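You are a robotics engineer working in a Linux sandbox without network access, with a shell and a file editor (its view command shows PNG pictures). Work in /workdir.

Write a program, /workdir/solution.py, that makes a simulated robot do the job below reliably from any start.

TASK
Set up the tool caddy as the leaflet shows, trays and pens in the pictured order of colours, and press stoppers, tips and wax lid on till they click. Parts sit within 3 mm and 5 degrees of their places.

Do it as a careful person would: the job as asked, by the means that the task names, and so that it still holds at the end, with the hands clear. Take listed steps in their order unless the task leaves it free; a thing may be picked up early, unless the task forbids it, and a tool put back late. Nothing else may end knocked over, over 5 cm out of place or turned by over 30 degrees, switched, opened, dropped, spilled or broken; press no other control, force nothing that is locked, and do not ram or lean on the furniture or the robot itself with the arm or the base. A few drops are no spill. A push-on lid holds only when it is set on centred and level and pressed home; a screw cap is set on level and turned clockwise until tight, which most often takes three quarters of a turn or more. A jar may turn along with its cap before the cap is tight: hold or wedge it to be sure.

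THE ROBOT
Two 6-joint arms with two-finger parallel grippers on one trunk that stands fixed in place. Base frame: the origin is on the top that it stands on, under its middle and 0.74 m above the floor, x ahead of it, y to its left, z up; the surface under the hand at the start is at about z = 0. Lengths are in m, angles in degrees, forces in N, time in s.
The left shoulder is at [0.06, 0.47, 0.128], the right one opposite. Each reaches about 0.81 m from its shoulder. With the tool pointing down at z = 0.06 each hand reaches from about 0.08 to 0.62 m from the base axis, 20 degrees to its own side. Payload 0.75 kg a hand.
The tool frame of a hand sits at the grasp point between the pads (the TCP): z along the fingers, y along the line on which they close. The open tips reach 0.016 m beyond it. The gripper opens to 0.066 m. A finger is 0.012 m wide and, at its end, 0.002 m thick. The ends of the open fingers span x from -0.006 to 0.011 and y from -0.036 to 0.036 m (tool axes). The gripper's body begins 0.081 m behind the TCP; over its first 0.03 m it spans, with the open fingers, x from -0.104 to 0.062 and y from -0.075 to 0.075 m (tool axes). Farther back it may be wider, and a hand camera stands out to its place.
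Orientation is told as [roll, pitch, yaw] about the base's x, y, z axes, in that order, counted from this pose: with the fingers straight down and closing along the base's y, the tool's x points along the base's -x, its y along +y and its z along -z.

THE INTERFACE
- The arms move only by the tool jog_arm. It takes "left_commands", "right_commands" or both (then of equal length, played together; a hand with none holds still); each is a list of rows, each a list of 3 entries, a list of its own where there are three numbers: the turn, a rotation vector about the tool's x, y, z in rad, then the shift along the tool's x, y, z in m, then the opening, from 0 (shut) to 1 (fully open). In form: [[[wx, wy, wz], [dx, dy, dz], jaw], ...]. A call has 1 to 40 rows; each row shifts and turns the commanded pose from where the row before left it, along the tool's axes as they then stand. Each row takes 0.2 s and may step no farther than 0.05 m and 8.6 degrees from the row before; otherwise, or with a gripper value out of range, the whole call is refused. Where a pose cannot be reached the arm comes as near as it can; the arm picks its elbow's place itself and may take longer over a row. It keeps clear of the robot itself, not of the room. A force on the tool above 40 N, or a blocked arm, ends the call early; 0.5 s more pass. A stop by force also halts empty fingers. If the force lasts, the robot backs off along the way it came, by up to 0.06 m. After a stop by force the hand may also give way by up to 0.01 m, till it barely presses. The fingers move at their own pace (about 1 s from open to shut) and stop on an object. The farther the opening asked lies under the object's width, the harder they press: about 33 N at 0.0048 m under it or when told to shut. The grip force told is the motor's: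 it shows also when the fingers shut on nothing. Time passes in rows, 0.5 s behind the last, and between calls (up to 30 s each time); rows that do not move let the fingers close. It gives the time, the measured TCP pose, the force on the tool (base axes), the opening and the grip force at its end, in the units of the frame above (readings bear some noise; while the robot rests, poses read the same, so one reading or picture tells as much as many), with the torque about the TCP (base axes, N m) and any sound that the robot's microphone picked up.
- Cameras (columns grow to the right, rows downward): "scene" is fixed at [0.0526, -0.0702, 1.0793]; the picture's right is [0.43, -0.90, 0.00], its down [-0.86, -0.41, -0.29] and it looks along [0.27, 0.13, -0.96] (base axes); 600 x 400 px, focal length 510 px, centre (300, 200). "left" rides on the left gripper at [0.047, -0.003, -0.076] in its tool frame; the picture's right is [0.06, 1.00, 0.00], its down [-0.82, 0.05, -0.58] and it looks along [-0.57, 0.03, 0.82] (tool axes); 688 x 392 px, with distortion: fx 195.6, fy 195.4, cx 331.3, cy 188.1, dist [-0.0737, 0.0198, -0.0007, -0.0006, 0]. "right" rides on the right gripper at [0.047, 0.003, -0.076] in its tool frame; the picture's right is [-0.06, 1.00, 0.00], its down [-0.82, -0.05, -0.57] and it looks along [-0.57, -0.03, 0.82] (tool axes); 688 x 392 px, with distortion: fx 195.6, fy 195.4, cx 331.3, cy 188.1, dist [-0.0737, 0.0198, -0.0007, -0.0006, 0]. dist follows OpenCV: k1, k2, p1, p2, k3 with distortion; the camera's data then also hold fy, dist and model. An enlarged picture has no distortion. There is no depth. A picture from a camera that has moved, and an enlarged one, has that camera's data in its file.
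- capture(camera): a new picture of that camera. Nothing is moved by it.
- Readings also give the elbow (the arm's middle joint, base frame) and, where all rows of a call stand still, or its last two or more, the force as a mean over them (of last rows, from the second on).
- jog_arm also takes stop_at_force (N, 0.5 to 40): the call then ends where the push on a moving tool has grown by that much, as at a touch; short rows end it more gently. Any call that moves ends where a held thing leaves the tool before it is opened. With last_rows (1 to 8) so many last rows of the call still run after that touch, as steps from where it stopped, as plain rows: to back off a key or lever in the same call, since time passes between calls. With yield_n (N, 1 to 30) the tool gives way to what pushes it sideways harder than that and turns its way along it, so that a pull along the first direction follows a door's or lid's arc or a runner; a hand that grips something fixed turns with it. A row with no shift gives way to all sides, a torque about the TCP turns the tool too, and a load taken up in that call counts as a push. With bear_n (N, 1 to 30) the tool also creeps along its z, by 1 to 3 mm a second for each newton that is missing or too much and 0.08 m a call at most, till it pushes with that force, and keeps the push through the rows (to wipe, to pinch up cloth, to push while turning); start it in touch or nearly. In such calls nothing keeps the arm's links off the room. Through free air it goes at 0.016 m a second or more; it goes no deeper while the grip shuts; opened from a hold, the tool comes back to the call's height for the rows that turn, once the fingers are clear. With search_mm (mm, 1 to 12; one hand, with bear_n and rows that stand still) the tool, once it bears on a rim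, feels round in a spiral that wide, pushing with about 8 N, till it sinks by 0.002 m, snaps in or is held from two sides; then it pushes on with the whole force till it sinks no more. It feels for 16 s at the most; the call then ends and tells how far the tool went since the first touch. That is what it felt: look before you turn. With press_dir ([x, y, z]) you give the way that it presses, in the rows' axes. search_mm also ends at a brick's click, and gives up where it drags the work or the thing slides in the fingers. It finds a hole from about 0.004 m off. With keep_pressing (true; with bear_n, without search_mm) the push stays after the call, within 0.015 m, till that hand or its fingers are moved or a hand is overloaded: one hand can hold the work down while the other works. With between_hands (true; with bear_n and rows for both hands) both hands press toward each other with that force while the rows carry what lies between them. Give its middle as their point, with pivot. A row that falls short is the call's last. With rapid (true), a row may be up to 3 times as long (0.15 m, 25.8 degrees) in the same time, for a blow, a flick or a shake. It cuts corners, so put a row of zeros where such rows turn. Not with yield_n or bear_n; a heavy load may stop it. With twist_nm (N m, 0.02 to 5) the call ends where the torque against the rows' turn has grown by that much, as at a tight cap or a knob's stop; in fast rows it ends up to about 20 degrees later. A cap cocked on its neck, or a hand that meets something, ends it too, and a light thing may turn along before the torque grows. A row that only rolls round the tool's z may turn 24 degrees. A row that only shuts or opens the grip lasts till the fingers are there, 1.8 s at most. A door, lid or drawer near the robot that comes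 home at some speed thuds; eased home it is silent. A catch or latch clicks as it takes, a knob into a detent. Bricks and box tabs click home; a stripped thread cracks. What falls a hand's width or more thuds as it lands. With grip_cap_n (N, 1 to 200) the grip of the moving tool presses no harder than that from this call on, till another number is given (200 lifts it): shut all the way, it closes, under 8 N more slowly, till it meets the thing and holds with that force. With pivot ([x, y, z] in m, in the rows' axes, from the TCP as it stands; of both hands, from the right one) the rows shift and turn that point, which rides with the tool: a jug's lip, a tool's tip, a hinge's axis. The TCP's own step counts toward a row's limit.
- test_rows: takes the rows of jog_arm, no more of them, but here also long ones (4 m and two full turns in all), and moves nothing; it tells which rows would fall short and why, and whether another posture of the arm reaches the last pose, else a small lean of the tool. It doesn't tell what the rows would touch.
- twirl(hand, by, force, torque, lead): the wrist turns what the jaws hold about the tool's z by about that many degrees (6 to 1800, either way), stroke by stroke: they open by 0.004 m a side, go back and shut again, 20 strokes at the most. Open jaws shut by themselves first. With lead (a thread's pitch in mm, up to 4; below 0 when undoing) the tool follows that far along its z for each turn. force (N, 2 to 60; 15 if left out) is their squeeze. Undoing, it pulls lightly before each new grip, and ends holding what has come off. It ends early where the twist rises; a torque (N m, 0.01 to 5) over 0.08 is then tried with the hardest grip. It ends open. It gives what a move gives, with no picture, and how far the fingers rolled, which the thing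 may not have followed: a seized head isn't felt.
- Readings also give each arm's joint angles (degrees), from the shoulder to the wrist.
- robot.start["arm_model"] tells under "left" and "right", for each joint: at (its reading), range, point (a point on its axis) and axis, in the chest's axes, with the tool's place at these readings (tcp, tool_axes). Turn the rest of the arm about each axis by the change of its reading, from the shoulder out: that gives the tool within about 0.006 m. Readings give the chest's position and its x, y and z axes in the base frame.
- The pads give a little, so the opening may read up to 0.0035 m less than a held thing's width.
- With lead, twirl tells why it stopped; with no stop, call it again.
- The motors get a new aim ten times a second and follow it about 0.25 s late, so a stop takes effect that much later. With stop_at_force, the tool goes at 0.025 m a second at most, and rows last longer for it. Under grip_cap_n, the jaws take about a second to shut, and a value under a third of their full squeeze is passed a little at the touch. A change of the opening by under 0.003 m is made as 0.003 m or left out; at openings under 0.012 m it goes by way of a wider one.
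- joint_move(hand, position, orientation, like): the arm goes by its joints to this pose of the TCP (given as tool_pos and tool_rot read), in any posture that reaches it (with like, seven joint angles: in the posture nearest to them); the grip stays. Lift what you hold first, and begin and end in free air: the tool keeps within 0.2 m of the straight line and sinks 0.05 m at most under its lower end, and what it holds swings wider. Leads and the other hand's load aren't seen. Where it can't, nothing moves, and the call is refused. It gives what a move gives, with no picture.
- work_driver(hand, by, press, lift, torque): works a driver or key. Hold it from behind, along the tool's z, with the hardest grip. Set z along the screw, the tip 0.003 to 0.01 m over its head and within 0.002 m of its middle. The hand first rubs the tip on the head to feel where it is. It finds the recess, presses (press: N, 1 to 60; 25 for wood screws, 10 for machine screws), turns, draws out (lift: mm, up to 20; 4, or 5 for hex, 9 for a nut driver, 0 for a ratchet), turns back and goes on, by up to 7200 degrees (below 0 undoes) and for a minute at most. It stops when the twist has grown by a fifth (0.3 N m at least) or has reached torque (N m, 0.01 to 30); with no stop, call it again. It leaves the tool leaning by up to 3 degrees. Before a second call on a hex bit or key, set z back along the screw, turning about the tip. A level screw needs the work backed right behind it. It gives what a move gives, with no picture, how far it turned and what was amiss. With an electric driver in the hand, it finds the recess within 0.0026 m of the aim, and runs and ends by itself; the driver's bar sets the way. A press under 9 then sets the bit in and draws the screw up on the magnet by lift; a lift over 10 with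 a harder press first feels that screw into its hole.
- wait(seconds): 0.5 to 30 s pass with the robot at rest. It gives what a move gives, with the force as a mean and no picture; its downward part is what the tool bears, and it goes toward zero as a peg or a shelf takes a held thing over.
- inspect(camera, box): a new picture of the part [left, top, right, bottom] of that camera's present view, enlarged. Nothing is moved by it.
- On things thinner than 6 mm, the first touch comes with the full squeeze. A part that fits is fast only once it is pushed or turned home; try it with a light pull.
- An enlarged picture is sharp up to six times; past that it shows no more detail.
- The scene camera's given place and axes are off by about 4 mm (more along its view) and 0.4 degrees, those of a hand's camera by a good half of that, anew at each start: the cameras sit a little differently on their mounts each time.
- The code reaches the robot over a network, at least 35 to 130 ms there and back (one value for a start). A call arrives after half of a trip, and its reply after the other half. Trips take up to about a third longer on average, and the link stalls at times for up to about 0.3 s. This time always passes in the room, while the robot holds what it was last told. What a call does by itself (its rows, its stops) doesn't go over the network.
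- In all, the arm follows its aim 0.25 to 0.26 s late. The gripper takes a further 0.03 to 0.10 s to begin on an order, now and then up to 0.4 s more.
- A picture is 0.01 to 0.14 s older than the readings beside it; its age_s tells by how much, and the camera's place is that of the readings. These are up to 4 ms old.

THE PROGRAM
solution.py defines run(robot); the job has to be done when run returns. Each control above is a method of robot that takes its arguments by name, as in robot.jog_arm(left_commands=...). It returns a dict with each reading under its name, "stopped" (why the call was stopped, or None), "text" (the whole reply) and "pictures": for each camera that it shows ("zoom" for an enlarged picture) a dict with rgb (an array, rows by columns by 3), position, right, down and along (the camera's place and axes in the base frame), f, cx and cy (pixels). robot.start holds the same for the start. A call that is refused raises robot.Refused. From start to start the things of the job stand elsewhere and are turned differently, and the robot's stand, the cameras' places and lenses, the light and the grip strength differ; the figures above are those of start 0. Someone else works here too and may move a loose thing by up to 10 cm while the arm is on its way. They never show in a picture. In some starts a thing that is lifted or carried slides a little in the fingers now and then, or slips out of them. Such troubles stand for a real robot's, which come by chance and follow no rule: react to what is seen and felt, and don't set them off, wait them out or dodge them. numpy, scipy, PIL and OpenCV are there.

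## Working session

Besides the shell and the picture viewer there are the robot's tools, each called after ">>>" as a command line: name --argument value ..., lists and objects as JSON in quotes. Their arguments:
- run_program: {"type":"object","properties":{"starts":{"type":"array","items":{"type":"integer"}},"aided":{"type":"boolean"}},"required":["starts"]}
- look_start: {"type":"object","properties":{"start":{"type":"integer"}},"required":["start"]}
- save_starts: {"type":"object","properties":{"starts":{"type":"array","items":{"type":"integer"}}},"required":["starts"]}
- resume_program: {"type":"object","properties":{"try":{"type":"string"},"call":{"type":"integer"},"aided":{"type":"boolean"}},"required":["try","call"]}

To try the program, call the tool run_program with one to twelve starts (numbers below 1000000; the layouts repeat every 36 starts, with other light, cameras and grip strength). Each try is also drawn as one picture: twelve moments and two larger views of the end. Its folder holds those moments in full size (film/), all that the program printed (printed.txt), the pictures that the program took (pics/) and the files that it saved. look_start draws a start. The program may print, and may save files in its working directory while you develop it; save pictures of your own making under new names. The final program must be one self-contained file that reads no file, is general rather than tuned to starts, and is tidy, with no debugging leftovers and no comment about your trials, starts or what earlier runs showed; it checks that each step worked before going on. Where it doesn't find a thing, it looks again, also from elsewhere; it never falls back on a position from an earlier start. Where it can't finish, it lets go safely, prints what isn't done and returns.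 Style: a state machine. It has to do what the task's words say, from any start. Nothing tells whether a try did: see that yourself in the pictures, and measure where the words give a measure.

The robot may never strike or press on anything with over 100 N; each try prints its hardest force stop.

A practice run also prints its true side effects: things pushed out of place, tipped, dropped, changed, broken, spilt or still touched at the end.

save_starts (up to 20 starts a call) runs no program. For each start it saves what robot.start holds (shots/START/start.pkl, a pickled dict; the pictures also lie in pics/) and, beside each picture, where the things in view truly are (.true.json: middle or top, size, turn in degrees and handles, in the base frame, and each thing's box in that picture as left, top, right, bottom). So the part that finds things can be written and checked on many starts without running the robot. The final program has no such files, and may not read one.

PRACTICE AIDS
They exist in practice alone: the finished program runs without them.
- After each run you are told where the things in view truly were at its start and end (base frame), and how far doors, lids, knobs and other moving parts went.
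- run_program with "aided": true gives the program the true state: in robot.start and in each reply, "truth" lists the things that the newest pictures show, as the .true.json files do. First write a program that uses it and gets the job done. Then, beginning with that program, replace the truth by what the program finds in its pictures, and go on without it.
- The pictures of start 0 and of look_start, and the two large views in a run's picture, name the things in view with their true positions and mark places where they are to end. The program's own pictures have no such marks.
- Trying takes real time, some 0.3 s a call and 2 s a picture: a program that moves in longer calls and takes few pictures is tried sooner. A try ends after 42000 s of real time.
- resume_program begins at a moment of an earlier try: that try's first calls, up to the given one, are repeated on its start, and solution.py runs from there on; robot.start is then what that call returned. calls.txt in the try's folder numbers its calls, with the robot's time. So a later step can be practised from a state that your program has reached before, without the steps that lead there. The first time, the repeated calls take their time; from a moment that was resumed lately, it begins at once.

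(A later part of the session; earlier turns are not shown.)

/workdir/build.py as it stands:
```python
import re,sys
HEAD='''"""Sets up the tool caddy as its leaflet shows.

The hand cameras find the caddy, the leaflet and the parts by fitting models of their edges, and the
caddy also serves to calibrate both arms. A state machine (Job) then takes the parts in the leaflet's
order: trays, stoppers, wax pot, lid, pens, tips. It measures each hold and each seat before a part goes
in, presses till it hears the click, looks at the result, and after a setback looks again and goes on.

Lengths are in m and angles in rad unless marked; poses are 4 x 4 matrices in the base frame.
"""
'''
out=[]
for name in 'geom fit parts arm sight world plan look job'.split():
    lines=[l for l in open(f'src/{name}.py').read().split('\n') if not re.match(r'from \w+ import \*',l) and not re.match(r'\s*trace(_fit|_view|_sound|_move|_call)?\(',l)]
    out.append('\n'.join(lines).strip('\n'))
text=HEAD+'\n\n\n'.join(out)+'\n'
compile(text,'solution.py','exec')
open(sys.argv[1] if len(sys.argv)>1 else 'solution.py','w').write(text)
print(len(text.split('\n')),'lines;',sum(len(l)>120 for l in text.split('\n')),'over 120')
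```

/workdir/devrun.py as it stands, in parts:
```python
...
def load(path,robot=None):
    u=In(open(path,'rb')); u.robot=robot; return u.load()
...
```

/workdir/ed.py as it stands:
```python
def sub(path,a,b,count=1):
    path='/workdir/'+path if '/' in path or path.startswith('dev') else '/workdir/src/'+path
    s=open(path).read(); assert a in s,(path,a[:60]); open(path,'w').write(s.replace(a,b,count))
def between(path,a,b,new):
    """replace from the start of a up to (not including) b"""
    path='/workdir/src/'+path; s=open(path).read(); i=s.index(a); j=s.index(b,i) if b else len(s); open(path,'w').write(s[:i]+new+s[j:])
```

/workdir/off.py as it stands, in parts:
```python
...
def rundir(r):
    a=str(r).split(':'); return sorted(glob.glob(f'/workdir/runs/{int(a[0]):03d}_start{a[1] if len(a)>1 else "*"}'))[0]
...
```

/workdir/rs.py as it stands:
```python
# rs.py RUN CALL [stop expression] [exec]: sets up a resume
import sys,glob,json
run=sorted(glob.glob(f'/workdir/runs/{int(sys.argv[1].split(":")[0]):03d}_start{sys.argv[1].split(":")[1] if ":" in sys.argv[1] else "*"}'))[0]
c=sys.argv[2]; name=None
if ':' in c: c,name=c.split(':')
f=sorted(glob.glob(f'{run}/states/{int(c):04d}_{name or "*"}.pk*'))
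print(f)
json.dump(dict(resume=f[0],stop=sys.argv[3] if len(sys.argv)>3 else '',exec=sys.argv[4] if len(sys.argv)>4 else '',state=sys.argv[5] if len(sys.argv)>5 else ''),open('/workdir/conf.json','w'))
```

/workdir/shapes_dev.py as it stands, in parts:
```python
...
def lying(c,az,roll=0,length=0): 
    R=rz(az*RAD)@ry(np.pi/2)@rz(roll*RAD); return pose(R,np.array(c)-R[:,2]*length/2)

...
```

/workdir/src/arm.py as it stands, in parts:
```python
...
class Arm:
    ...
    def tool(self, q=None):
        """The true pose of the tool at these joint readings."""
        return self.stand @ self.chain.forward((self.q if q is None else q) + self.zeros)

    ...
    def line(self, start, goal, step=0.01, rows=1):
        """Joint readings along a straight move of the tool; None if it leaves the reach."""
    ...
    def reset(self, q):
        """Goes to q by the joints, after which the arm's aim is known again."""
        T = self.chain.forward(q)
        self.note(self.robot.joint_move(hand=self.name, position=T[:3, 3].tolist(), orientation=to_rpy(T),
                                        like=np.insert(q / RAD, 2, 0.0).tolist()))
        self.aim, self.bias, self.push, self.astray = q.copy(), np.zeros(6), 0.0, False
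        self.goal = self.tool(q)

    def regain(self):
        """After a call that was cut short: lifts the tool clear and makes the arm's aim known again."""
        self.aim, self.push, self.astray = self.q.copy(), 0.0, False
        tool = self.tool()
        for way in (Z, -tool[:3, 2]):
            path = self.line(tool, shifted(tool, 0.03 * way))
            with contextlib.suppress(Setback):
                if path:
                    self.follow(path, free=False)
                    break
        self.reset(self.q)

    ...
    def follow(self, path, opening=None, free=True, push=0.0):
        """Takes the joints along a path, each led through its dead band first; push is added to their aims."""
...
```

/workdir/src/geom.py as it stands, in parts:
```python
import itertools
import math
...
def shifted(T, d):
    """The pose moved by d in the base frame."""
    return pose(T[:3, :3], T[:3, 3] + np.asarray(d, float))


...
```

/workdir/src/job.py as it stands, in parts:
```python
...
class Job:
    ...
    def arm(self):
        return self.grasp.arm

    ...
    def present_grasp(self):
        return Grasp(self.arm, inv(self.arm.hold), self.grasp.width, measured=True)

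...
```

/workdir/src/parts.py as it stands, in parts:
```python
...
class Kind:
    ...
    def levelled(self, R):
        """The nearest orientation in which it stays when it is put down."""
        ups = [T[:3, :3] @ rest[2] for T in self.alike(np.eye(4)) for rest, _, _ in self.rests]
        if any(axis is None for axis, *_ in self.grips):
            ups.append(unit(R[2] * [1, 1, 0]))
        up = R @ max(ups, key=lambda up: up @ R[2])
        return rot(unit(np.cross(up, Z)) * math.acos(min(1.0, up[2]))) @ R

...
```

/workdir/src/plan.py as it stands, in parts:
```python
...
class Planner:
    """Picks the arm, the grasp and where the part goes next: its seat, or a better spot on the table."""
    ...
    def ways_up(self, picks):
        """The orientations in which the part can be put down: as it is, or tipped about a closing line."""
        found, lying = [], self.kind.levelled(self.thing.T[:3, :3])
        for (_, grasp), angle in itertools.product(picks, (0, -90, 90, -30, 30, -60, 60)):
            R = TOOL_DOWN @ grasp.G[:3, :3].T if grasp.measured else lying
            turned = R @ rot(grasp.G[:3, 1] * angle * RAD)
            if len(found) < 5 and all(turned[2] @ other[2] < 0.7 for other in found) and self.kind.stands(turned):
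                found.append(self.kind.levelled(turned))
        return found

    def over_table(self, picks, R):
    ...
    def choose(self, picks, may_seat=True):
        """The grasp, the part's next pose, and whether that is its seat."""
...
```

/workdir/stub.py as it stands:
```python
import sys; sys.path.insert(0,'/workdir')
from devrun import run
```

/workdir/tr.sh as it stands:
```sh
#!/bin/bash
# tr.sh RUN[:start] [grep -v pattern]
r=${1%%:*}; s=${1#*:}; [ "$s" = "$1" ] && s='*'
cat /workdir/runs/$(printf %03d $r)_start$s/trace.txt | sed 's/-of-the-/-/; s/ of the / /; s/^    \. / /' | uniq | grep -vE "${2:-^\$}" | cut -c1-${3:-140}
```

```bash
cd /workdir && cat > e1.py <<'EOF'
from ed import *
between('arm.py','        for way in (Z, -tool[:3, 2]):\n            path = self.line(tool','        self.reset(self.q)','''        paths = (self.line(tool, shifted(tool, 0.03 * way)) for way in (Z, -tool[:3, 2]))
        with contextlib.suppress(Setback, StopIteration):
            self.follow(next(filter(None, paths)), free=False)
''')
sub('geom.py','import itertools','import contextlib\nimport itertools')
sub('plan.py','''                found.append(self.kind.levelled(turned))
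        return found
''','''                found.append(self.kind.levelled(turned))
        return sorted(found, key=lambda R: R[2] @ lying[2] < 0.7)
''')
EOF
python e1.py; cat off.py | head -30; cat > t50.py <<'EOF'
# replan to the table from over the seat, for every part of a run
import sys,glob,time
from off import *
import devrun
for f in sorted(glob.glob(rundir(sys.argv[1])+'/states/*_align.pkl')):
    job=devrun.load(f)[0]; arm,thing=job.arm,job.thing
    thing.T=arm.tool()@arm.hold; pl=Planner(job.world,thing); picks=[(0.0,job.present_grasp())]; t0=time.time()
    W=pl.ways_up(picks)
    try: g,T,s=pl.choose(picks,False); r=f'up {T[2,:3].round(1)} at {T[:2,3].round(2)} tool z {(T@g.G)[2,2]:.2f}'
    except Setback as e: r=str(e)
    print(thing.name,len(W),r,f'{time.time()-t0:.1f}s')
EOF
python t50.py 46:2065
```

```text
"""offline replay helpers"""
from devrun import *
from dev import sheet
def rundir(r):
    a=str(r).split(':'); return sorted(glob.glob(f'/workdir/runs/{int(a[0]):03d}_start{a[1] if len(a)>1 else "*"}'))[0]
def state(r,call,name='*'): return load(sorted(glob.glob(f'{rundir(r)}/states/{call:04d}_{name}.pk*'))[0])[0]
def view_of(r,n,job):
    d=pickle.load(open(f'{rundir(r)}/views/{n:03d}.pkl','rb')); a=[a for a in job.arms if a.name==d['arm']][0]
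    v=View(dict(rgb=cv2.imdecode(d['png'],1),f=d['f'],cx=d['centre'][0]+.5,cy=d['centre'][1]+.5),a.camera(d['q'])); v.arm,v.q,v.opening,v.number=a,d['q'],d['opening'],n; v.held=[(a.thing.kind.shape,a.tool(v.q)@a.hold)] if a.thing else []; return v
def scratch():
    import shutil; shutil.rmtree('/workdir/runs/000_start0',ignore_errors=True); os.makedirs('/workdir/runs/000_start0'); os.chdir('/workdir/runs/000_start0'); tracing.ON['print']=True; tracing.log=print
def pic_view(d,n,job,armname,opening=0.02):
    j=json.load(open(f'/workdir/runs/{d}/pics/{n:03d}_zoom.json')); j['rgb']=cv2.imread(f'/workdir/runs/{d}/pics/{n:03d}_zoom.png')[...,::-1]
    a=[a for a in job.arms if a.name==armname][0]; q=a.chain.solve(camera_of(j)@inv(a.drawn_mount))
    v=View(j,a.camera(q)); v.arm,v.q,v.opening,v.number,v.held=a,q,opening,n,[]; return v
green tray 2 up [-0.  0.  1.] at [0.18 0.09] tool z -1.00 1.1s
white tray 2 up [-0.  0.  1.] at [0.18 0.09] tool z -1.00 1.2s
pink tray 2 up [0. 0. 1.] at [ 0.12 -0.13] tool z -1.00 1.2s
pink tray 2 up [-0. -0.  1.] at [ 0.12 -0.12] tool z -1.00 1.3s
blue tray 2 up [ 0. -0.  1.] at [0.16 0.08] tool z -0.92 1.2s
stopper of the green tray 2 up [-0.  0.  1.] at [0.43 0.16] tool z -0.71 1.1s
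stopper of the white tray 2 up [0. 0. 1.] at [0.2  0.06] tool z -0.71 1.2s
stopper of the pink tray 2 up [-0.  0.  1.] at [ 0.14 -0.13] tool z -0.71 1.1s
stopper of the blue tray 2 up [-0. -0.  1.] at [ 0.15 -0.14] tool z -0.61 1.0s
wax pot 3 up [0. 0. 1.] at [ 0.42 -0.23] tool z -1.00 2.2s
lid of the wax pot 3 up [-0.  0.  1.] at [ 0.41 -0.22] tool z -1.00 1.9s
purple pen 1 up [-0.  1. -0.] at [0.21 0.01] tool z -0.70 1.2s
orange pen 1 up [ 0.  1. -0.] at [ 0.14 -0.05] tool z -0.71 1.4s
teal pen 1 up [ 0.  1. -0.] at [ 0.2  -0.09] tool z -0.70 1.4s
tip of the purple pen 2 up [-1. -0. -0.] at [0.22 0.12] tool z -0.86 1.3s
tip of the orange pen 2 up [-0. -0.  1.] at [ 0.2  -0.05] tool z -0.71 1.1s
tip of the teal pen 2 up [-1. -0. -0.] at [ 0.36 -0.23] tool z -0.79 1.3s
```

```bash
cd /workdir && cp stub.py solution.py && python rs.py 46:2065 558:press "state.__name__=='locate'" "
class Once:
    n=0
    def __iter__(s):
        s.n+=1
        return iter((5,10) if s.n==1 else (5,10,15,20,25,29,33,37))
J.PUSHES=Once()"
```

```text
['/workdir/runs/046_start2065/states/0558_press.pkl']
```

>>> resume_program --try "046_start2065" --call 558

```text
start 2065: the program ran to its end; ended at 947 s after 23 calls; force stops 0; side effects: none; picture: runs/051_start2065/film.png
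truly, at the start (base frame, m): tool caddy middle [0.331, -0.042, 0.017], turned -91.0 degrees; spouted tray middle [0.389, 0.214, 0.009], turned 26.0 degrees; spouted tray middle [0.463, 0.094, 0.009], turned 178.0 degrees; spouted tray middle [0.569, 0.308, 0.009], turned 110.0 degrees; spouted tray middle [0.121, 0.289, 0.009], turned 162.0 degrees; resin pen middle [0.24, -0.375, 0.019], turned -114.0 degrees; resin pen middle [0.279, -0.285, 0.019], turned -114.0 degrees; resin pen middle [0.259, -0.331, 0.019], turned -114.0 degrees; wax pot middle [0.208, -0.186, 0.011], turned -104.0 degrees; spout stopper middle [0.324, 0.149, 0.005], turned -1.0 degrees; spout stopper middle [0.265, 0.173, 0.005], turned -50.0 degrees; spout stopper middle [0.332, 0.312, 0.005], turned 78.0 degrees; spout stopper middle [0.267, 0.298, 0.005], turned -127.0 degrees; placer tip middle [0.32, -0.223, 0.007], turned -155.0 degrees; placer tip middle [0.475, -0.319, 0.007], turned 47.0 degrees; placer tip middle [0.381, -0.29, 0.007], turned -176.0 degrees
truly, at the end (base frame, m): tool caddy middle [0.331, -0.042, 0.017], turned -91.0 degrees; spouted tray middle [0.307, 0.054, 0.021], turned -91.0 degrees; spouted tray middle [0.306, -0.01, 0.021], turned -91.0 degrees; spouted tray middle [0.305, -0.074, 0.021], turned -91.0 degrees; spouted tray middle [0.304, -0.138, 0.021], turned -91.0 degrees; resin pen middle [0.391, 0.053, 0.068], turned 108.0 degrees; resin pen middle [0.39, -0.008, 0.068], turned -174.0 degrees; resin pen middle [0.388, -0.067, 0.068], turned 95.0 degrees; spout stopper middle [0.343, -0.011, 0.029], turned 89.0 degrees; spout stopper middle [0.342, -0.075, 0.029], turned 89.0 degrees; spout stopper middle [0.341, -0.139, 0.029], turned 89.0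 degrees; spout stopper middle [0.344, 0.054, 0.029], turned 89.0 degrees; placer tip middle [0.32, -0.223, 0.007], turned -155.0 degrees; placer tip middle [0.391, 0.053, 0.129], turned -93.0 degrees; placer tip middle [0.39, -0.008, 0.129], turned -90.0 degrees; wax pot lid middle [0.388, -0.14, 0.033], turned 137.0 degrees
Not done: tip of the teal pen
```

```bash
cd /workdir && ./tr.sh 51 | head -60
```

```text
[558 t=918 cpu=1] press 
 miss [0.9 0.1 7.5] [0.2 -0.4 -0.2] force [2.6 2.0 6.8]
 miss [-0.2 -0.3 6.8] [0.1 0.1 -0.0] force [-4.9 -4.7 4.5]
 miss [0.4 -0.4 5.8] [0.1 -0.1 -0.3] force [2.1 1.7 12.6]
[561 t=922 cpu=1] withdraw 
 miss [0.4 -0.3 5.7] [0.2 -0.1 -0.4] force [-4.2 -4.0 -0.4]
 fit 174_held-tip-orange-pen 0.79 [0.0 -0.1 -0.0][-0.3 -0.0 0.1]
 miss [0.3 -0.3 5.6] [0.2 0.2 -0.3] force [-4.2 -4.0 -0.4]
[563 t=924 cpu=1] align 
 fit 175_held-tip-orange-pen 0.80 [-0.0 0.0 0.0][0.1 0.0 -0.1]
 fit 176_caddy 0.91 [0.3 -0.5 -0.1][-0.1 -0.2 -0.1]
 fit 177_caddy 0.86 [-0.0 0.1 -0.1][0.0 0.0 0.1]
 fit 177_host-orange-pen 0.99 [0.1 0.1 -0.0][0.1 -0.5 0.0]
[566 t=924 cpu=1] insert tip orange pen
 settle [0.3 0.4 -0.4]
 miss [-0.2 -0.5 5.7] [-0.0 0.1 0.0] force [3.3 2.2 4.6]
 miss [0.7 -0.7 5.7] [-0.1 -0.3 -0.1] force [4.3 2.4 6.7]
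[570 t=931 cpu=1] press 
 miss [0.7 -0.7 5.7] [-0.1 -0.3 -0.1] force [4.3 2.4 6.7]
 miss [0.3 0.7 5.4] [0.4 -0.1 -0.2] force [1.0 0.1 9.8]
 miss [0.4 -0.3 5.3] [0.0 -0.2 -0.2] force [4.3 2.5 15.0]
 miss [0.1 0.1 4.6] [-0.0 -0.2 -0.1] force [5.4 4.6 18.2]
 >> heard: snap
 miss [-1.4 1.0 0.6] [-0.0 0.4 0.4] force [-5.9 -4.6 16.1]
[577 t=941 cpu=1] check tip orange pen
 fit 178_caddy 0.86 [-0.3 -1.0 0.7][0.2 -0.1 -0.1]
 fit 178_seated-tip-orange-pen 0.90 [0.2 -1.4 1.8][-0.2 0.5 2.7]
[579 t=943 cpu=2] check_blade 
 fit 179_seated-tip-orange-pen 0.85 [0.8 0.5 -0.4][0.6 0.2 0.8]
 askew 0.91
[581 t=946 cpu=2] choose 
[581 t=946 cpu=2] locate tip teal pen
```

```bash
cd /workdir && echo '{"halt":"sum(t.setbacks for t in job.world.things)+job.setbacks>7"}' > conf.json && python build.py built.py && cp -r src src_bak2
```

```text
2549 lines; 0 over 120
```

>>> run_program --starts '[2472,2509,2546,2583,2620,2657,2694,2731,2768,2805,2842,2879]'

```text
start 2472: the program ran to its end; ended at 1084 s after 664 calls; force stops 0; side effects: none; picture: runs/052_start2472/film.png
truly, at the start (base frame, m): tool caddy middle [0.33, -0.02, 0.017], turned -90.0 degrees; spouted tray middle [0.5, 0.326, 0.009], turned -115.0 degrees; spouted tray middle [0.144, -0.015, 0.009], turned -173.0 degrees; spouted tray middle [0.142, 0.307, 0.009], turned 40.0 degrees; spouted tray middle [0.245, 0.214, 0.009], turned -11.0 degrees; resin pen middle [0.2, -0.379, 0.019], turned -120.0 degrees; resin pen middle [0.249, -0.295, 0.019], turned -120.0 degrees; resin pen middle [0.224, -0.338, 0.019], turned -120.0 degrees; wax pot middle [0.474, -0.104, 0.011], turned 117.0 degrees; spout stopper middle [0.466, 0.405, 0.005], turned -145.0 degrees; spout stopper middle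 [0.349, 0.331, 0.005], turned -64.0 degrees; spout stopper middle [0.31, 0.216, 0.005], turned 165.0 degrees; spout stopper middle [0.358, 0.182, 0.005], turned -33.0 degrees; placer tip middle [0.213, -0.046, 0.007], turned 62.0 degrees; placer tip middle [0.408, -0.407, 0.007], turned 77.0 degrees; placer tip middle [0.472, -0.263, 0.007], turned -111.0 degrees
truly, at the end (base frame, m): tool caddy middle [0.332, -0.018, 0.017], turned -89.0 degrees; spouted tray middle [0.304, 0.078, 0.021], turned -89.0 degrees; spouted tray middle [0.305, 0.014, 0.021], turned -88.0 degrees; spouted tray middle [0.306, -0.051, 0.021], turned -89.0 degrees; spouted tray middle [0.308, -0.114, 0.021], turned -89.0 degrees; resin pen middle [0.388, 0.079, 0.068], turned -157.0 degrees; resin pen middle [0.39, 0.019, 0.068], turned -158.0 degrees; resin pen middle [0.39, -0.041, 0.068], turned 116.0 degrees; wax pot middle [0.391, -0.113, 0.023], turned -64.0 degrees; spout stopper middle [0.342, 0.015, 0.029], turned 91.0 degrees; spout stopper middle [0.343, -0.05, 0.029], turned 91.0 degrees; spout stopper middle [0.345, -0.114, 0.029], turned -89.0 degrees; spout stopper middle [0.341, 0.078, 0.029], turned 91.0 degrees; placer tip middle [0.39, -0.041, 0.13], turned 92.0 degrees; placer tip middle [0.39, 0.019, 0.129], turned -90.0 degrees; placer tip middle [0.388, 0.079, 0.129], turned -89.0 degrees
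The caddy is set up.

start 2509: the program ran to its end; ended at 999 s after 613 calls; force stops 0; side effects: none; picture: runs/052_start2509/film.png
truly, at the start (base frame, m): tool caddy middle [0.271, -0.005, 0.017], turned -163.0 degrees; spouted tray middle [0.162, 0.279, 0.009], turned 65.0 degrees; spouted tray middle [0.389, 0.235, 0.009], turned 178.0 degrees; spouted tray middle [0.215, 0.395, 0.009], turned -12.0 degrees; spouted tray middle [0.3, 0.175, 0.009], turned -105.0 degrees; resin pen middle [0.291, -0.392, 0.019], turned -88.0 degrees; resin pen middle [0.287, -0.294, 0.019], turned -88.0 degrees; resin pen middle [0.289, -0.344, 0.019], turned -88.0 degrees; wax pot middle [0.299, -0.202, 0.011], turned -111.0 degrees; spout stopper middle [0.139, 0.145, 0.005], turned 0.0 degrees; spout stopper middle [0.465, 0.307, 0.005], turned 64.0 degrees; spout stopper middle [0.446, 0.119, 0.005], turned 175.0 degrees; spout stopper middle [0.407, 0.327, 0.005], turned 31.0 degrees; placer tip middle [0.165, -0.225, 0.007], turned -7.0 degrees; placer tip middle [0.455, -0.245, 0.007], turned -41.0 degrees; placer tip middle [0.493, -0.37, 0.007], turned -162.0 degrees
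truly, at the end (base frame, m): tool caddy middle [0.271, -0.005, 0.017], turned -163.0 degrees; spouted tray middle [0.355, 0.048, 0.021], turned -163.0 degrees; spouted tray middle [0.294, 0.029, 0.021], turned -163.0 degrees; spouted tray middle [0.234, 0.01, 0.021], turned -163.0 degrees; spouted tray middle [0.172, -0.009, 0.021], turned -163.0 degrees; resin pen middle [0.381, -0.033, 0.068], turned -157.0 degrees; resin pen middle [0.323, -0.05, 0.068], turned 71.0 degrees; resin pen middle [0.265, -0.068, 0.068], turned 25.0 degrees; wax pot middle [0.196, -0.09, 0.023], turned 61.0 degrees; spout stopper middle [0.244, -0.025, 0.029], turned -163.0 degrees; spout stopper middle [0.365, 0.013, 0.029], turned -163.0 degrees; spout stopper middle [0.305, -0.006, 0.029], turned 17.0 degrees; spout stopper middle [0.182, -0.045, 0.029], turned 17.0 degrees; placer tip middle [0.265, -0.068, 0.129], turned -163.0 degrees; placer tip middle [0.323, -0.05, 0.129], turned 17.0 degrees; placer tip middle [0.381, -0.032, 0.129], turned -163.0 degrees
The caddy is set up.

start 2546: the program ran to its end; ended at 1357 s after 802 calls; force stops 0; side effects: none; picture: runs/052_start2546/film.png
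truly, at the start (base frame, m): tool caddy middle [0.33, -0.02, 0.017], turned -90.0 degrees; spouted tray middle [0.242, 0.435, 0.009], turned -62.0 degrees; spouted tray middle [0.371, 0.165, 0.009], turned -88.0 degrees; spouted tray middle [0.182, 0.284, 0.009], turned 60.0 degrees; spouted tray middle [0.37, 0.297, 0.009], turned 92.0 degrees; resin pen middle [0.306, -0.329, 0.019], turned -109.0 degrees; resin pen middle [0.339, -0.237, 0.019], turned -109.0 degrees; resin pen middle [0.322, -0.284, 0.019], turned -109.0 degrees; wax pot middle [0.179, -0.113, 0.011], turned -179.0 degrees; spout stopper middle [0.499, 0.272, 0.005], turned -128.0 degrees; spout stopper middle [0.617, 0.297, 0.005], turned -105.0 degrees; spout stopper middle [0.212, 0.175, 0.005], turned 101.0 degrees; spout stopper middle [0.448, 0.375, 0.005], turned 74.0 degrees; placer tip middle [0.446, -0.043, 0.007], turned 177.0 degrees; placer tip middle [0.228, -0.434, 0.007], turned -164.0 degrees; placer tip middle [0.49, -0.245, 0.007], turned 79.0 degrees
truly, at the end (base frame, m): tool caddy middle [0.33, -0.02, 0.017], turned -90.0 degrees; spouted tray middle [0.304, 0.076, 0.021], turned -90.0 degrees; spouted tray middle [0.303, 0.012, 0.021], turned -90.0 degrees; spouted tray middle [0.304, -0.051, 0.021], turned -90.0 degrees; spouted tray middle [0.304, -0.116, 0.021], turned -90.0 degrees; resin pen middle [0.388, 0.076, 0.068], turned 115.0 degrees; resin pen middle [0.434, 0.034, 0.035], turned 107.0 degrees; resin pen middle [0.388, -0.044, 0.068], turned 52.0 degrees; spout stopper middle [0.341, -0.051, 0.029], turned 90.0 degrees; spout stopper middle [0.341, 0.012, 0.029], turned 90.0 degrees; spout stopper middle [0.341, 0.076, 0.029], turned 90.0 degrees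; spout stopper middle [0.341, -0.116, 0.029], turned 90.0 degrees; placer tip middle [0.388, -0.044, 0.129], turned -90.0 degrees; placer tip middle [0.493, 0.042, 0.019], turned 105.0 degrees; placer tip middle [0.388, 0.076, 0.129], turned -90.0 degrees; wax pot lid middle [0.388, -0.116, 0.033], turned 55.0 degrees
tip of the orange pen: it is not in its seat
tip of the orange pen: it was not where it was thought to be
tip of the orange pen: it was not where it was thought to be
tip of the orange pen: it was not where it was thought to be
tip of the orange pen: no camera can get a view there
tip of the orange pen: no camera can get a view there
tip of the orange pen: no camera can get a view there
tip of the orange pen: no camera can get a view there
Not done: tip of the orange pen

start 2583: the program ran to its end; ended at 955 s after 593 calls; force stops 0; side effects: none; picture: runs/052_start2583/film.png
truly, at the start (base frame, m): tool caddy middle [0.33, -0.02, 0.017], turned -90.0 degrees; spouted tray middle [0.186, 0.079, 0.009], turned 23.0 degrees; spouted tray middle [0.43, 0.275, 0.009], turned -141.0 degrees; spouted tray middle [0.563, 0.349, 0.009], turned 100.0 degrees; spouted tray middle [0.269, 0.391, 0.009], turned -170.0 degrees; resin pen middle [0.307, -0.369, 0.019], turned -90.0 degrees; resin pen middle [0.307, -0.271, 0.019], turned -90.0 degrees; resin pen middle [0.307, -0.321, 0.019], turned -90.0 degrees; wax pot middle [0.462, -0.155, 0.011], turned 84.0 degrees; spout stopper middle [0.335, 0.171, 0.005], turned 35.0 degrees; spout stopper middle [0.199, 0.178, 0.005], turned -66.0 degrees; spout stopper middle [0.428, 0.135, 0.005], turned 74.0 degrees; spout stopper middle [0.271, 0.159, 0.005], turned -51.0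 degrees; placer tip middle [0.453, 0.035, 0.007], turned 65.0 degrees; placer tip middle [0.449, -0.428, 0.007], turned -82.0 degrees; placer tip middle [0.214, -0.248, 0.007], turned -158.0 degrees
truly, at the end (base frame, m): tool caddy middle [0.33, -0.02, 0.017], turned -90.0 degrees; spouted tray middle [0.304, 0.076, 0.021], turned -90.0 degrees; spouted tray middle [0.304, 0.013, 0.021], turned -90.0 degrees; spouted tray middle [0.304, -0.051, 0.021], turned -90.0 degrees; spouted tray middle [0.303, -0.115, 0.021], turned -90.0 degrees; resin pen middle [0.387, 0.077, 0.068], turned 95.0 degrees; resin pen middle [0.388, 0.016, 0.068], turned 97.0 degrees; resin pen middle [0.388, -0.043, 0.068], turned -171.0 degrees; wax pot middle [0.388, -0.115, 0.023], turned -140.0 degrees; spout stopper middle [0.341, 0.076, 0.029], turned 90.0 degrees; spout stopper middle [0.34, -0.115, 0.029], turned 90.0 degrees; spout stopper middle [0.341, -0.051, 0.029], turned 90.0 degrees; spout stopper middle [0.341, 0.013, 0.029], turned 90.0 degrees; placer tip middle [0.388, -0.043, 0.129], turned 91.0 degrees; placer tip middle [0.388, 0.077, 0.13], turned -90.0 degrees; placer tip middle [0.388, 0.016, 0.129], turned -91.0 degrees
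The caddy is set up.

start 2620: the program ran to its end; ended at 971 s after 612 calls; force stops 0; side effects: none; picture: runs/052_start2620/film.png
truly, at the start (base frame, m): tool caddy middle [0.271, -0.004, 0.017], turned -90.0 degrees; spouted tray middle [0.323, 0.267, 0.009], turned 21.0 degrees; spouted tray middle [0.407, 0.093, 0.009], turned 176.0 degrees; spouted tray middle [0.365, 0.45, 0.009], turned 114.0 degrees; spouted tray middle [0.478, 0.286, 0.009], turned 34.0 degrees; resin pen middle [0.232, -0.362, 0.019], turned -84.0 degrees; resin pen middle [0.222, -0.264, 0.019], turned -84.0 degrees; resin pen middle [0.227, -0.314, 0.019], turned -84.0 degrees; wax pot middle [0.414, -0.112, 0.011], turned 116.0 degrees; spout stopper middle [0.423, -0.049, 0.005], turned -61.0 degrees; spout stopper middle [0.036, 0.135, 0.005], turned -176.0 degrees; spout stopper middle [0.116, 0.256, 0.005], turned 41.0 degrees; spout stopper middle [0.306, 0.167, 0.005], turned -42.0 degrees; placer tip middle [0.373, -0.184, 0.007], turned -23.0 degrees; placer tip middle [0.388, -0.286, 0.007], turned 69.0 degrees; placer tip middle [0.362, -0.408, 0.007], turned 157.0 degrees
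truly, at the end (base frame, m): tool caddy middle [0.271, -0.003, 0.017], turned -90.0 degrees; spouted tray middle [0.245, 0.092, 0.021], turned -90.0 degrees; spouted tray middle [0.245, 0.029, 0.021], turned -90.0 degrees; spouted tray middle [0.245, -0.035, 0.021], turned -90.0 degrees; spouted tray middle [0.245, -0.099, 0.021], turned -90.0 degrees; resin pen middle [0.329, 0.093, 0.068], turned -167.0 degrees; resin pen middle [0.328, 0.032, 0.068], turned 85.0 degrees; resin pen middle [0.329, -0.027, 0.068], turned 95.0 degrees; wax pot middle [0.329, -0.1, 0.023], turned 115.0 degrees; spout stopper middle [0.282, 0.029, 0.029], turned 90.0 degrees; spout stopper middle [0.282, 0.092, 0.029], turned 90.0 degrees; spout stopper middle [0.282, -0.035, 0.029], turned 90.0 degrees; spout stopper middle [0.282, -0.099, 0.029], turned 90.0 degrees; placer tip middle [0.329, -0.027, 0.129], turned -90.0 degrees; placer tip middle [0.329, 0.032, 0.129], turned -90.0 degrees; placer tip middle [0.329, 0.093, 0.129], turned 91.0 degrees
The caddy is set up.

start 2657: the program ran to its end; ended at 1049 s after 606 calls; force stops 0; side effects: none; picture: runs/052_start2657/film.png
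truly, at the start (base frame, m): tool caddy middle [0.311, 0.01, 0.017], turned 178.0 degrees; spouted tray middle [0.539, 0.277, 0.009], turned 60.0 degrees; spouted tray middle [0.411, 0.163, 0.009], turned -73.0 degrees; spouted tray middle [0.296, 0.377, 0.009], turned 11.0 degrees; spouted tray middle [0.245, 0.208, 0.009], turned -176.0 degrees; resin pen middle [0.27, -0.316, 0.019], turned -94.0 degrees; resin pen middle [0.276, -0.218, 0.019], turned -94.0 degrees; resin pen middle [0.273, -0.268, 0.019], turned -94.0 degrees; wax pot middle [0.194, -0.156, 0.011], turned -26.0 degrees; spout stopper middle [0.181, 0.197, 0.005], turned 58.0 degrees; spout stopper middle [0.39, 0.36, 0.005], turned 52.0 degrees; spout stopper middle [0.211, 0.379, 0.005], turned 154.0 degrees; spout stopper middle [0.301, 0.167, 0.005], turned -168.0 degrees; placer tip middle [0.49, -0.071, 0.007], turned -55.0 degrees; placer tip middle [0.485, -0.21, 0.007], turned -84.0 degrees; placer tip middle [0.201, -0.38, 0.007], turned -156.0 degrees
truly, at the end (base frame, m): tool caddy middle [0.312, 0.01, 0.017], turned 178.0 degrees; spouted tray middle [0.409, 0.032, 0.021], turned 178.0 degrees; spouted tray middle [0.345, 0.034, 0.021], turned 178.0 degrees; spouted tray middle [0.281, 0.036, 0.021], turned 178.0 degrees; spouted tray middle [0.217, 0.039, 0.021], turned 178.0 degrees; resin pen middle [0.406, -0.052, 0.068], turned 51.0 degrees; resin pen middle [0.345, -0.05, 0.068], turned 95.0 degrees; resin pen middle [0.285, -0.048, 0.068], turned 36.0 degrees; wax pot middle [0.213, -0.045, 0.023], turned -136.0 degrees; spout stopper middle [0.216, 0.002, 0.029], turned -2.0 degrees; spout stopper middle [0.344, -0.003, 0.029], turned -2.0 degrees; spout stopper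 middle [0.408, -0.005, 0.029], turned -2.0 degrees; spout stopper middle [0.279, -0.001, 0.029], turned -2.0 degrees; placer tip middle [0.345, -0.05, 0.129], turned -1.0 degrees; placer tip middle [0.406, -0.052, 0.129], turned 178.0 degrees; placer tip middle [0.285, -0.048, 0.129], turned 177.0 degrees
tip of the orange pen: it has moved
The caddy is set up.

start 2694: the program ran to its end; ended at 1102 s after 657 calls; force stops 0; side effects: none; picture: runs/052_start2694/film.png
truly, at the start (base frame, m): tool caddy middle [0.374, -0.029, 0.017], turned 96.0 degrees; spouted tray middle [0.558, 0.321, 0.009], turned 24.0 degrees; spouted tray middle [0.29, 0.22, 0.009], turned 72.0 degrees; spouted tray middle [0.232, 0.329, 0.009], turned -86.0 degrees; spouted tray middle [0.155, 0.093, 0.009], turned 27.0 degrees; resin pen middle [0.277, -0.389, 0.019], turned -99.0 degrees; resin pen middle [0.293, -0.293, 0.019], turned -99.0 degrees; resin pen middle [0.285, -0.342, 0.019], turned -99.0 degrees; wax pot middle [0.192, -0.104, 0.011], turned -60.0 degrees; spout stopper middle [0.23, 0.061, 0.005], turned 134.0 degrees; spout stopper middle [0.401, 0.388, 0.005], turned -102.0 degrees; spout stopper middle [0.207, 0.216, 0.005], turned -43.0 degrees; spout stopper middle [0.277, 0.397, 0.005], turned -105.0 degrees; placer tip middle [0.236, 0.006, 0.007], turned -45.0 degrees; placer tip middle [0.119, -0.257, 0.007], turned 177.0 degrees; placer tip middle [0.575, -0.289, 0.007], turned -93.0 degrees
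truly, at the end (base frame, m): tool caddy middle [0.374, -0.029, 0.017], turned 96.0 degrees; spouted tray middle [0.41, -0.121, 0.021], turned 95.0 degrees; spouted tray middle [0.403, -0.058, 0.021], turned 96.0 degrees; spouted tray middle [0.398, 0.005, 0.021], turned 95.0 degrees; spouted tray middle [0.392, 0.069, 0.021], turned 96.0 degrees; resin pen middle [0.326, -0.13, 0.068], turned -106.0 degrees; resin pen middle [0.32, -0.07, 0.068], turned 58.0 degrees; resin pen middle [0.315, -0.01, 0.068], turned 58.0 degrees; wax pot middle [0.307, 0.06, 0.023], turned 153.0 degrees; spout stopper middle [0.366, -0.062, 0.029], turned 95.0 degrees; spout stopper middle [0.361, 0.002, 0.029], turned 96.0 degrees; spout stopper middle [0.373, -0.125, 0.029], turned 95.0 degrees; spout stopper middle [0.355, 0.065, 0.029], turned 96.0 degrees; placer tip middle [0.32, -0.07, 0.129], turned -83.0 degrees; placer tip middle [0.315, -0.01, 0.129], turned -85.0 degrees; placer tip middle [0.326, -0.13, 0.129], turned -86.0 degrees
white tray: it has moved
The caddy is set up.

start 2731: the program ran to its end; ended at 1018 s after 620 calls; force stops 0; side effects: none; picture: runs/052_start2731/film.png
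truly, at the start (base frame, m): tool caddy middle [0.4, 0.008, 0.017], turned -88.0 degrees; spouted tray middle [0.231, 0.07, 0.009], turned -106.0 degrees; spouted tray middle [0.416, 0.305, 0.009], turned 143.0 degrees; spouted tray middle [0.549, 0.316, 0.009], turned -87.0 degrees; spouted tray middle [0.301, 0.442, 0.009], turned 126.0 degrees; resin pen middle [0.316, -0.393, 0.019], turned -109.0 degrees; resin pen middle [0.348, -0.3, 0.019], turned -109.0 degrees; resin pen middle [0.331, -0.347, 0.019], turned -109.0 degrees; wax pot middle [0.204, -0.004, 0.011], turned -62.0 degrees; spout stopper middle [0.245, 0.209, 0.005], turned -169.0 degrees; spout stopper middle [0.417, 0.413, 0.005], turned -14.0 degrees; spout stopper middle [0.477, 0.199, 0.005], turned 119.0 degrees; spout stopper middle [0.151, 0.16, 0.005], turned 21.0 degrees; placer tip middle [0.391, -0.193, 0.007], turned 33.0 degrees; placer tip middle [0.212, -0.376, 0.007], turned 115.0 degrees; placer tip middle [0.462, -0.357, 0.007], turned 35.0 degrees
truly, at the end (base frame, m): tool caddy middle [0.4, 0.008, 0.017], turned -88.0 degrees; spouted tray middle [0.371, 0.104, 0.021], turned -88.0 degrees; spouted tray middle [0.373, 0.039, 0.021], turned -88.0 degrees; spouted tray middle [0.375, -0.024, 0.021], turned -88.0 degrees; spouted tray middle [0.378, -0.089, 0.021], turned -88.0 degrees; resin pen middle [0.455, 0.106, 0.068], turned 132.0 degrees; resin pen middle [0.457, 0.047, 0.068], turned -172.0 degrees; resin pen middle [0.459, -0.014, 0.068], turned -175.0 degrees; wax pot middle [0.462, -0.086, 0.023], turned 141.0 degrees; spout stopper middle [0.412, -0.023, 0.029], turned 93.0 degrees; spout stopper middle [0.415, -0.088, 0.029], turned 92.0 degrees;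 spout stopper middle [0.408, 0.105, 0.029], turned 92.0 degrees; spout stopper middle [0.41, 0.04, 0.029], turned 92.0 degrees; placer tip middle [0.459, -0.014, 0.129], turned -90.0 degrees; placer tip middle [0.457, 0.047, 0.129], turned -89.0 degrees; placer tip middle [0.455, 0.106, 0.129], turned -88.0 degrees
The caddy is set up.

start 2768: the program ran to its end; ended at 953 s after 583 calls; force stops 0; side effects: none; picture: runs/052_start2768/film.png
truly, at the start (base frame, m): tool caddy middle [0.33, 0.03, 0.017], turned -90.0 degrees; spouted tray middle [0.598, 0.337, 0.009], turned 11.0 degrees; spouted tray middle [0.461, 0.041, 0.009], turned 177.0 degrees; spouted tray middle [0.461, 0.347, 0.009], turned 18.0 degrees; spouted tray middle [0.334, 0.28, 0.009], turned -107.0 degrees; resin pen middle [0.298, -0.33, 0.019], turned -85.0 degrees; resin pen middle [0.29, -0.232, 0.019], turned -85.0 degrees; resin pen middle [0.294, -0.282, 0.019], turned -85.0 degrees; wax pot middle [0.381, -0.172, 0.011], turned -25.0 degrees; spout stopper middle [0.127, 0.068, 0.005], turned 98.0 degrees; spout stopper middle [0.248, 0.301, 0.005], turned -152.0 degrees; spout stopper middle [0.436, 0.204, 0.005], turned 30.0 degrees; spout stopper middle [0.181, 0.367, 0.005], turned 156.0 degrees; placer tip middle [0.163, -0.073, 0.007], turned -52.0 degrees; placer tip middle [0.573, -0.246, 0.007], turned -135.0 degrees; placer tip middle [0.426, -0.338, 0.007], turned -104.0 degrees
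truly, at the end (base frame, m): tool caddy middle [0.33, 0.03, 0.017], turned -90.0 degrees; spouted tray middle [0.304, 0.125, 0.021], turned -90.0 degrees; spouted tray middle [0.304, 0.061, 0.021], turned -90.0 degrees; spouted tray middle [0.304, -0.002, 0.021], turned -90.0 degrees; spouted tray middle [0.304, -0.066, 0.021], turned -90.0 degrees; resin pen middle [0.388, 0.126, 0.068], turned 109.0 degrees; resin pen middle [0.388, 0.066, 0.068], turned 106.0 degrees; resin pen middle [0.388, 0.006, 0.068], turned 63.0 degrees; wax pot middle [0.388, -0.065, 0.023], turned 127.0 degrees; spout stopper middle [0.341, -0.002, 0.029], turned 90.0 degrees; spout stopper middle [0.341, 0.061, 0.029], turned 90.0 degrees; spout stopper middle [0.341, 0.125, 0.029], turned -90.0 degrees; spout stopper middle [0.341, -0.067, 0.029], turned 90.0 degrees; placer tip middle [0.388, 0.006, 0.129], turned -90.0 degrees; placer tip middle [0.388, 0.126, 0.13], turned -91.0 degrees; placer tip middle [0.388, 0.066, 0.129], turned -89.0 degrees
white tray: it has moved
The caddy is set up.

start 2805: the program ran to its end; ended at 1018 s after 610 calls; force stops 0; side effects: none; picture: runs/052_start2805/film.png
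truly, at the start (base frame, m): tool caddy middle [0.33, -0.02, 0.017], turned -90.0 degrees; spouted tray middle [0.524, 0.275, 0.009], turned -17.0 degrees; spouted tray middle [0.399, 0.175, 0.009], turned -111.0 degrees; spouted tray middle [0.146, 0.206, 0.009], turned -32.0 degrees; spouted tray middle [0.248, 0.414, 0.009], turned -42.0 degrees; resin pen middle [0.216, -0.369, 0.019], turned -56.0 degrees; resin pen middle [0.16, -0.288, 0.019], turned -56.0 degrees; resin pen middle [0.189, -0.329, 0.019], turned -56.0 degrees; wax pot middle [0.162, 0.032, 0.011], turned -168.0 degrees; spout stopper middle [0.21, -0.002, 0.005], turned 7.0 degrees; spout stopper middle [0.448, -0.026, 0.005], turned -125.0 degrees; spout stopper middle [0.402, 0.375, 0.005], turned -115.0 degrees; spout stopper middle [0.338, 0.425, 0.005], turned 50.0 degrees; placer tip middle [0.404, -0.221, 0.007], turned 161.0 degrees; placer tip middle [0.3, -0.332, 0.007], turned 19.0 degrees; placer tip middle [0.422, -0.423, 0.007], turned 1.0 degrees
truly, at the end (base frame, m): tool caddy middle [0.325, -0.059, 0.017], turned -90.0 degrees; spouted tray middle [0.298, 0.037, 0.021], turned -90.0 degrees; spouted tray middle [0.299, -0.028, 0.021], turned -90.0 degrees; spouted tray middle [0.299, -0.092, 0.021], turned -90.0 degrees; spouted tray middle [0.3, -0.155, 0.021], turned -90.0 degrees; resin pen middle [0.383, 0.037, 0.068], turned 84.0 degrees; resin pen middle [0.382, -0.024, 0.068], turned 49.0 degrees; resin pen middle [0.383, -0.084, 0.068], turned 58.0 degrees; wax pot middle [0.383, -0.155, 0.023], turned -165.0 degrees; spout stopper middle [0.336, -0.092, 0.029], turned 89.0 degrees; spout stopper middle [0.335, 0.037, 0.029], turned 90.0 degrees; spout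 stopper middle [0.337, -0.155, 0.029], turned 90.0 degrees; spout stopper middle [0.336, -0.028, 0.029], turned 90.0 degrees; placer tip middle [0.382, -0.024, 0.129], turned -90.0 degrees; placer tip middle [0.383, -0.083, 0.129], turned -91.0 degrees; placer tip middle [0.383, 0.037, 0.129], turned -90.0 degrees
The caddy is set up.

start 2842: the program ran to its end; ended at 968 s after 584 calls; force stops 0; side effects: none; picture: runs/052_start2842/film.png
truly, at the start (base frame, m): tool caddy middle [0.329, -0.013, 0.017], turned -95.0 degrees; spouted tray middle [0.126, 0.055, 0.009], turned -175.0 degrees; spouted tray middle [0.406, 0.17, 0.009], turned -94.0 degrees; spouted tray middle [0.51, 0.304, 0.009], turned -33.0 degrees; spouted tray middle [0.15, 0.204, 0.009], turned 166.0 degrees; resin pen middle [0.341, -0.385, 0.019], turned -83.0 degrees; resin pen middle [0.33, -0.288, 0.019], turned -83.0 degrees; resin pen middle [0.336, -0.337, 0.019], turned -83.0 degrees; wax pot middle [0.147, -0.179, 0.011], turned 123.0 degrees; spout stopper middle [0.358, 0.402, 0.005], turned 174.0 degrees; spout stopper middle [0.262, 0.199, 0.005], turned 65.0 degrees; spout stopper middle [0.281, 0.355, 0.005], turned -121.0 degrees; spout stopper middle [0.385, 0.242, 0.005], turned -161.0 degrees; placer tip middle [0.207, -0.098, 0.007], turned -20.0 degrees; placer tip middle [0.377, -0.439, 0.007], turned 92.0 degrees; placer tip middle [0.449, -0.327, 0.007], turned -7.0 degrees
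truly, at the end (base frame, m): tool caddy middle [0.329, -0.013, 0.017], turned -95.0 degrees; spouted tray middle [0.311, 0.085, 0.021], turned -95.0 degrees; spouted tray middle [0.306, 0.021, 0.021], turned -95.0 degrees; spouted tray middle [0.3, -0.042, 0.021], turned -95.0 degrees; spouted tray middle [0.296, -0.106, 0.021], turned -95.0 degrees; resin pen middle [0.394, 0.079, 0.068], turned 90.0 degrees; resin pen middle [0.389, 0.019, 0.068], turned 96.0 degrees; resin pen middle [0.385, -0.041, 0.068], turned 58.0 degrees; wax pot middle [0.379, -0.113, 0.023], turned -179.0 degrees; spout stopper middle [0.337, -0.045, 0.029], turned 85.0 degrees; spout stopper middle [0.332, -0.109, 0.029], turned 85.0 degrees; spout stopper middle [0.348, 0.082, 0.029], turned 85.0 degrees; spout stopper middle [0.343, 0.018, 0.029], turned 85.0 degrees; placer tip middle [0.385, -0.041, 0.129], turned -95.0 degrees; placer tip middle [0.394, 0.079, 0.129], turned -95.0 degrees; placer tip middle [0.389, 0.019, 0.129], turned -95.0 degrees
The caddy is set up.

start 2879: the program ran to its end; ended at 949 s after 587 calls; force stops 0; side effects: none; picture: runs/052_start2879/film.png
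truly, at the start (base frame, m): tool caddy middle [0.33, -0.02, 0.017], turned -90.0 degrees; spouted tray middle [0.341, 0.37, 0.009], turned 22.0 degrees; spouted tray middle [0.549, 0.231, 0.009], turned -25.0 degrees; spouted tray middle [0.467, 0.365, 0.009], turned -150.0 degrees; spouted tray middle [0.417, 0.256, 0.009], turned 112.0 degrees; resin pen middle [0.313, -0.418, 0.019], turned -94.0 degrees; resin pen middle [0.32, -0.321, 0.019], turned -94.0 degrees; resin pen middle [0.316, -0.37, 0.019], turned -94.0 degrees; wax pot middle [0.337, -0.215, 0.011], turned 34.0 degrees; spout stopper middle [0.288, 0.16, 0.005], turned 13.0 degrees; spout stopper middle [0.246, 0.261, 0.005], turned 137.0 degrees; spout stopper middle [0.352, 0.14, 0.005], turned -49.0 degrees; spout stopper middle [0.104, 0.103, 0.005], turned 68.0 degrees; placer tip middle [0.169, -0.049, 0.007], turned 169.0 degrees; placer tip middle [0.46, -0.347, 0.007], turned -121.0 degrees; placer tip middle [0.181, -0.244, 0.007], turned 38.0 degrees
truly, at the end (base frame, m): tool caddy middle [0.332, -0.02, 0.017], turned -90.0 degrees; spouted tray middle [0.307, 0.076, 0.021], turned -90.0 degrees; spouted tray middle [0.306, 0.013, 0.021], turned -90.0 degrees; spouted tray middle [0.306, -0.052, 0.021], turned -90.0 degrees; spouted tray middle [0.306, -0.115, 0.021], turned -90.0 degrees; resin pen middle [0.39, 0.075, 0.068], turned -171.0 degrees; resin pen middle [0.39, 0.015, 0.068], turned 121.0 degrees; resin pen middle [0.39, -0.044, 0.068], turned 61.0 degrees; wax pot middle [0.389, -0.116, 0.023], turned -55.0 degrees; spout stopper middle [0.343, 0.012, 0.029], turned 90.0 degrees; spout stopper middle [0.343, -0.052, 0.029], turned 90.0 degrees; spout stopper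 middle [0.344, 0.076, 0.029], turned 90.0 degrees; spout stopper middle [0.343, -0.116, 0.029], turned 90.0 degrees; placer tip middle [0.39, 0.016, 0.129], turned -91.0 degrees; placer tip middle [0.39, 0.076, 0.129], turned -91.0 degrees; placer tip middle [0.39, -0.044, 0.13], turned -90.0 degrees
green tray: it has moved
The caddy is set up.
```

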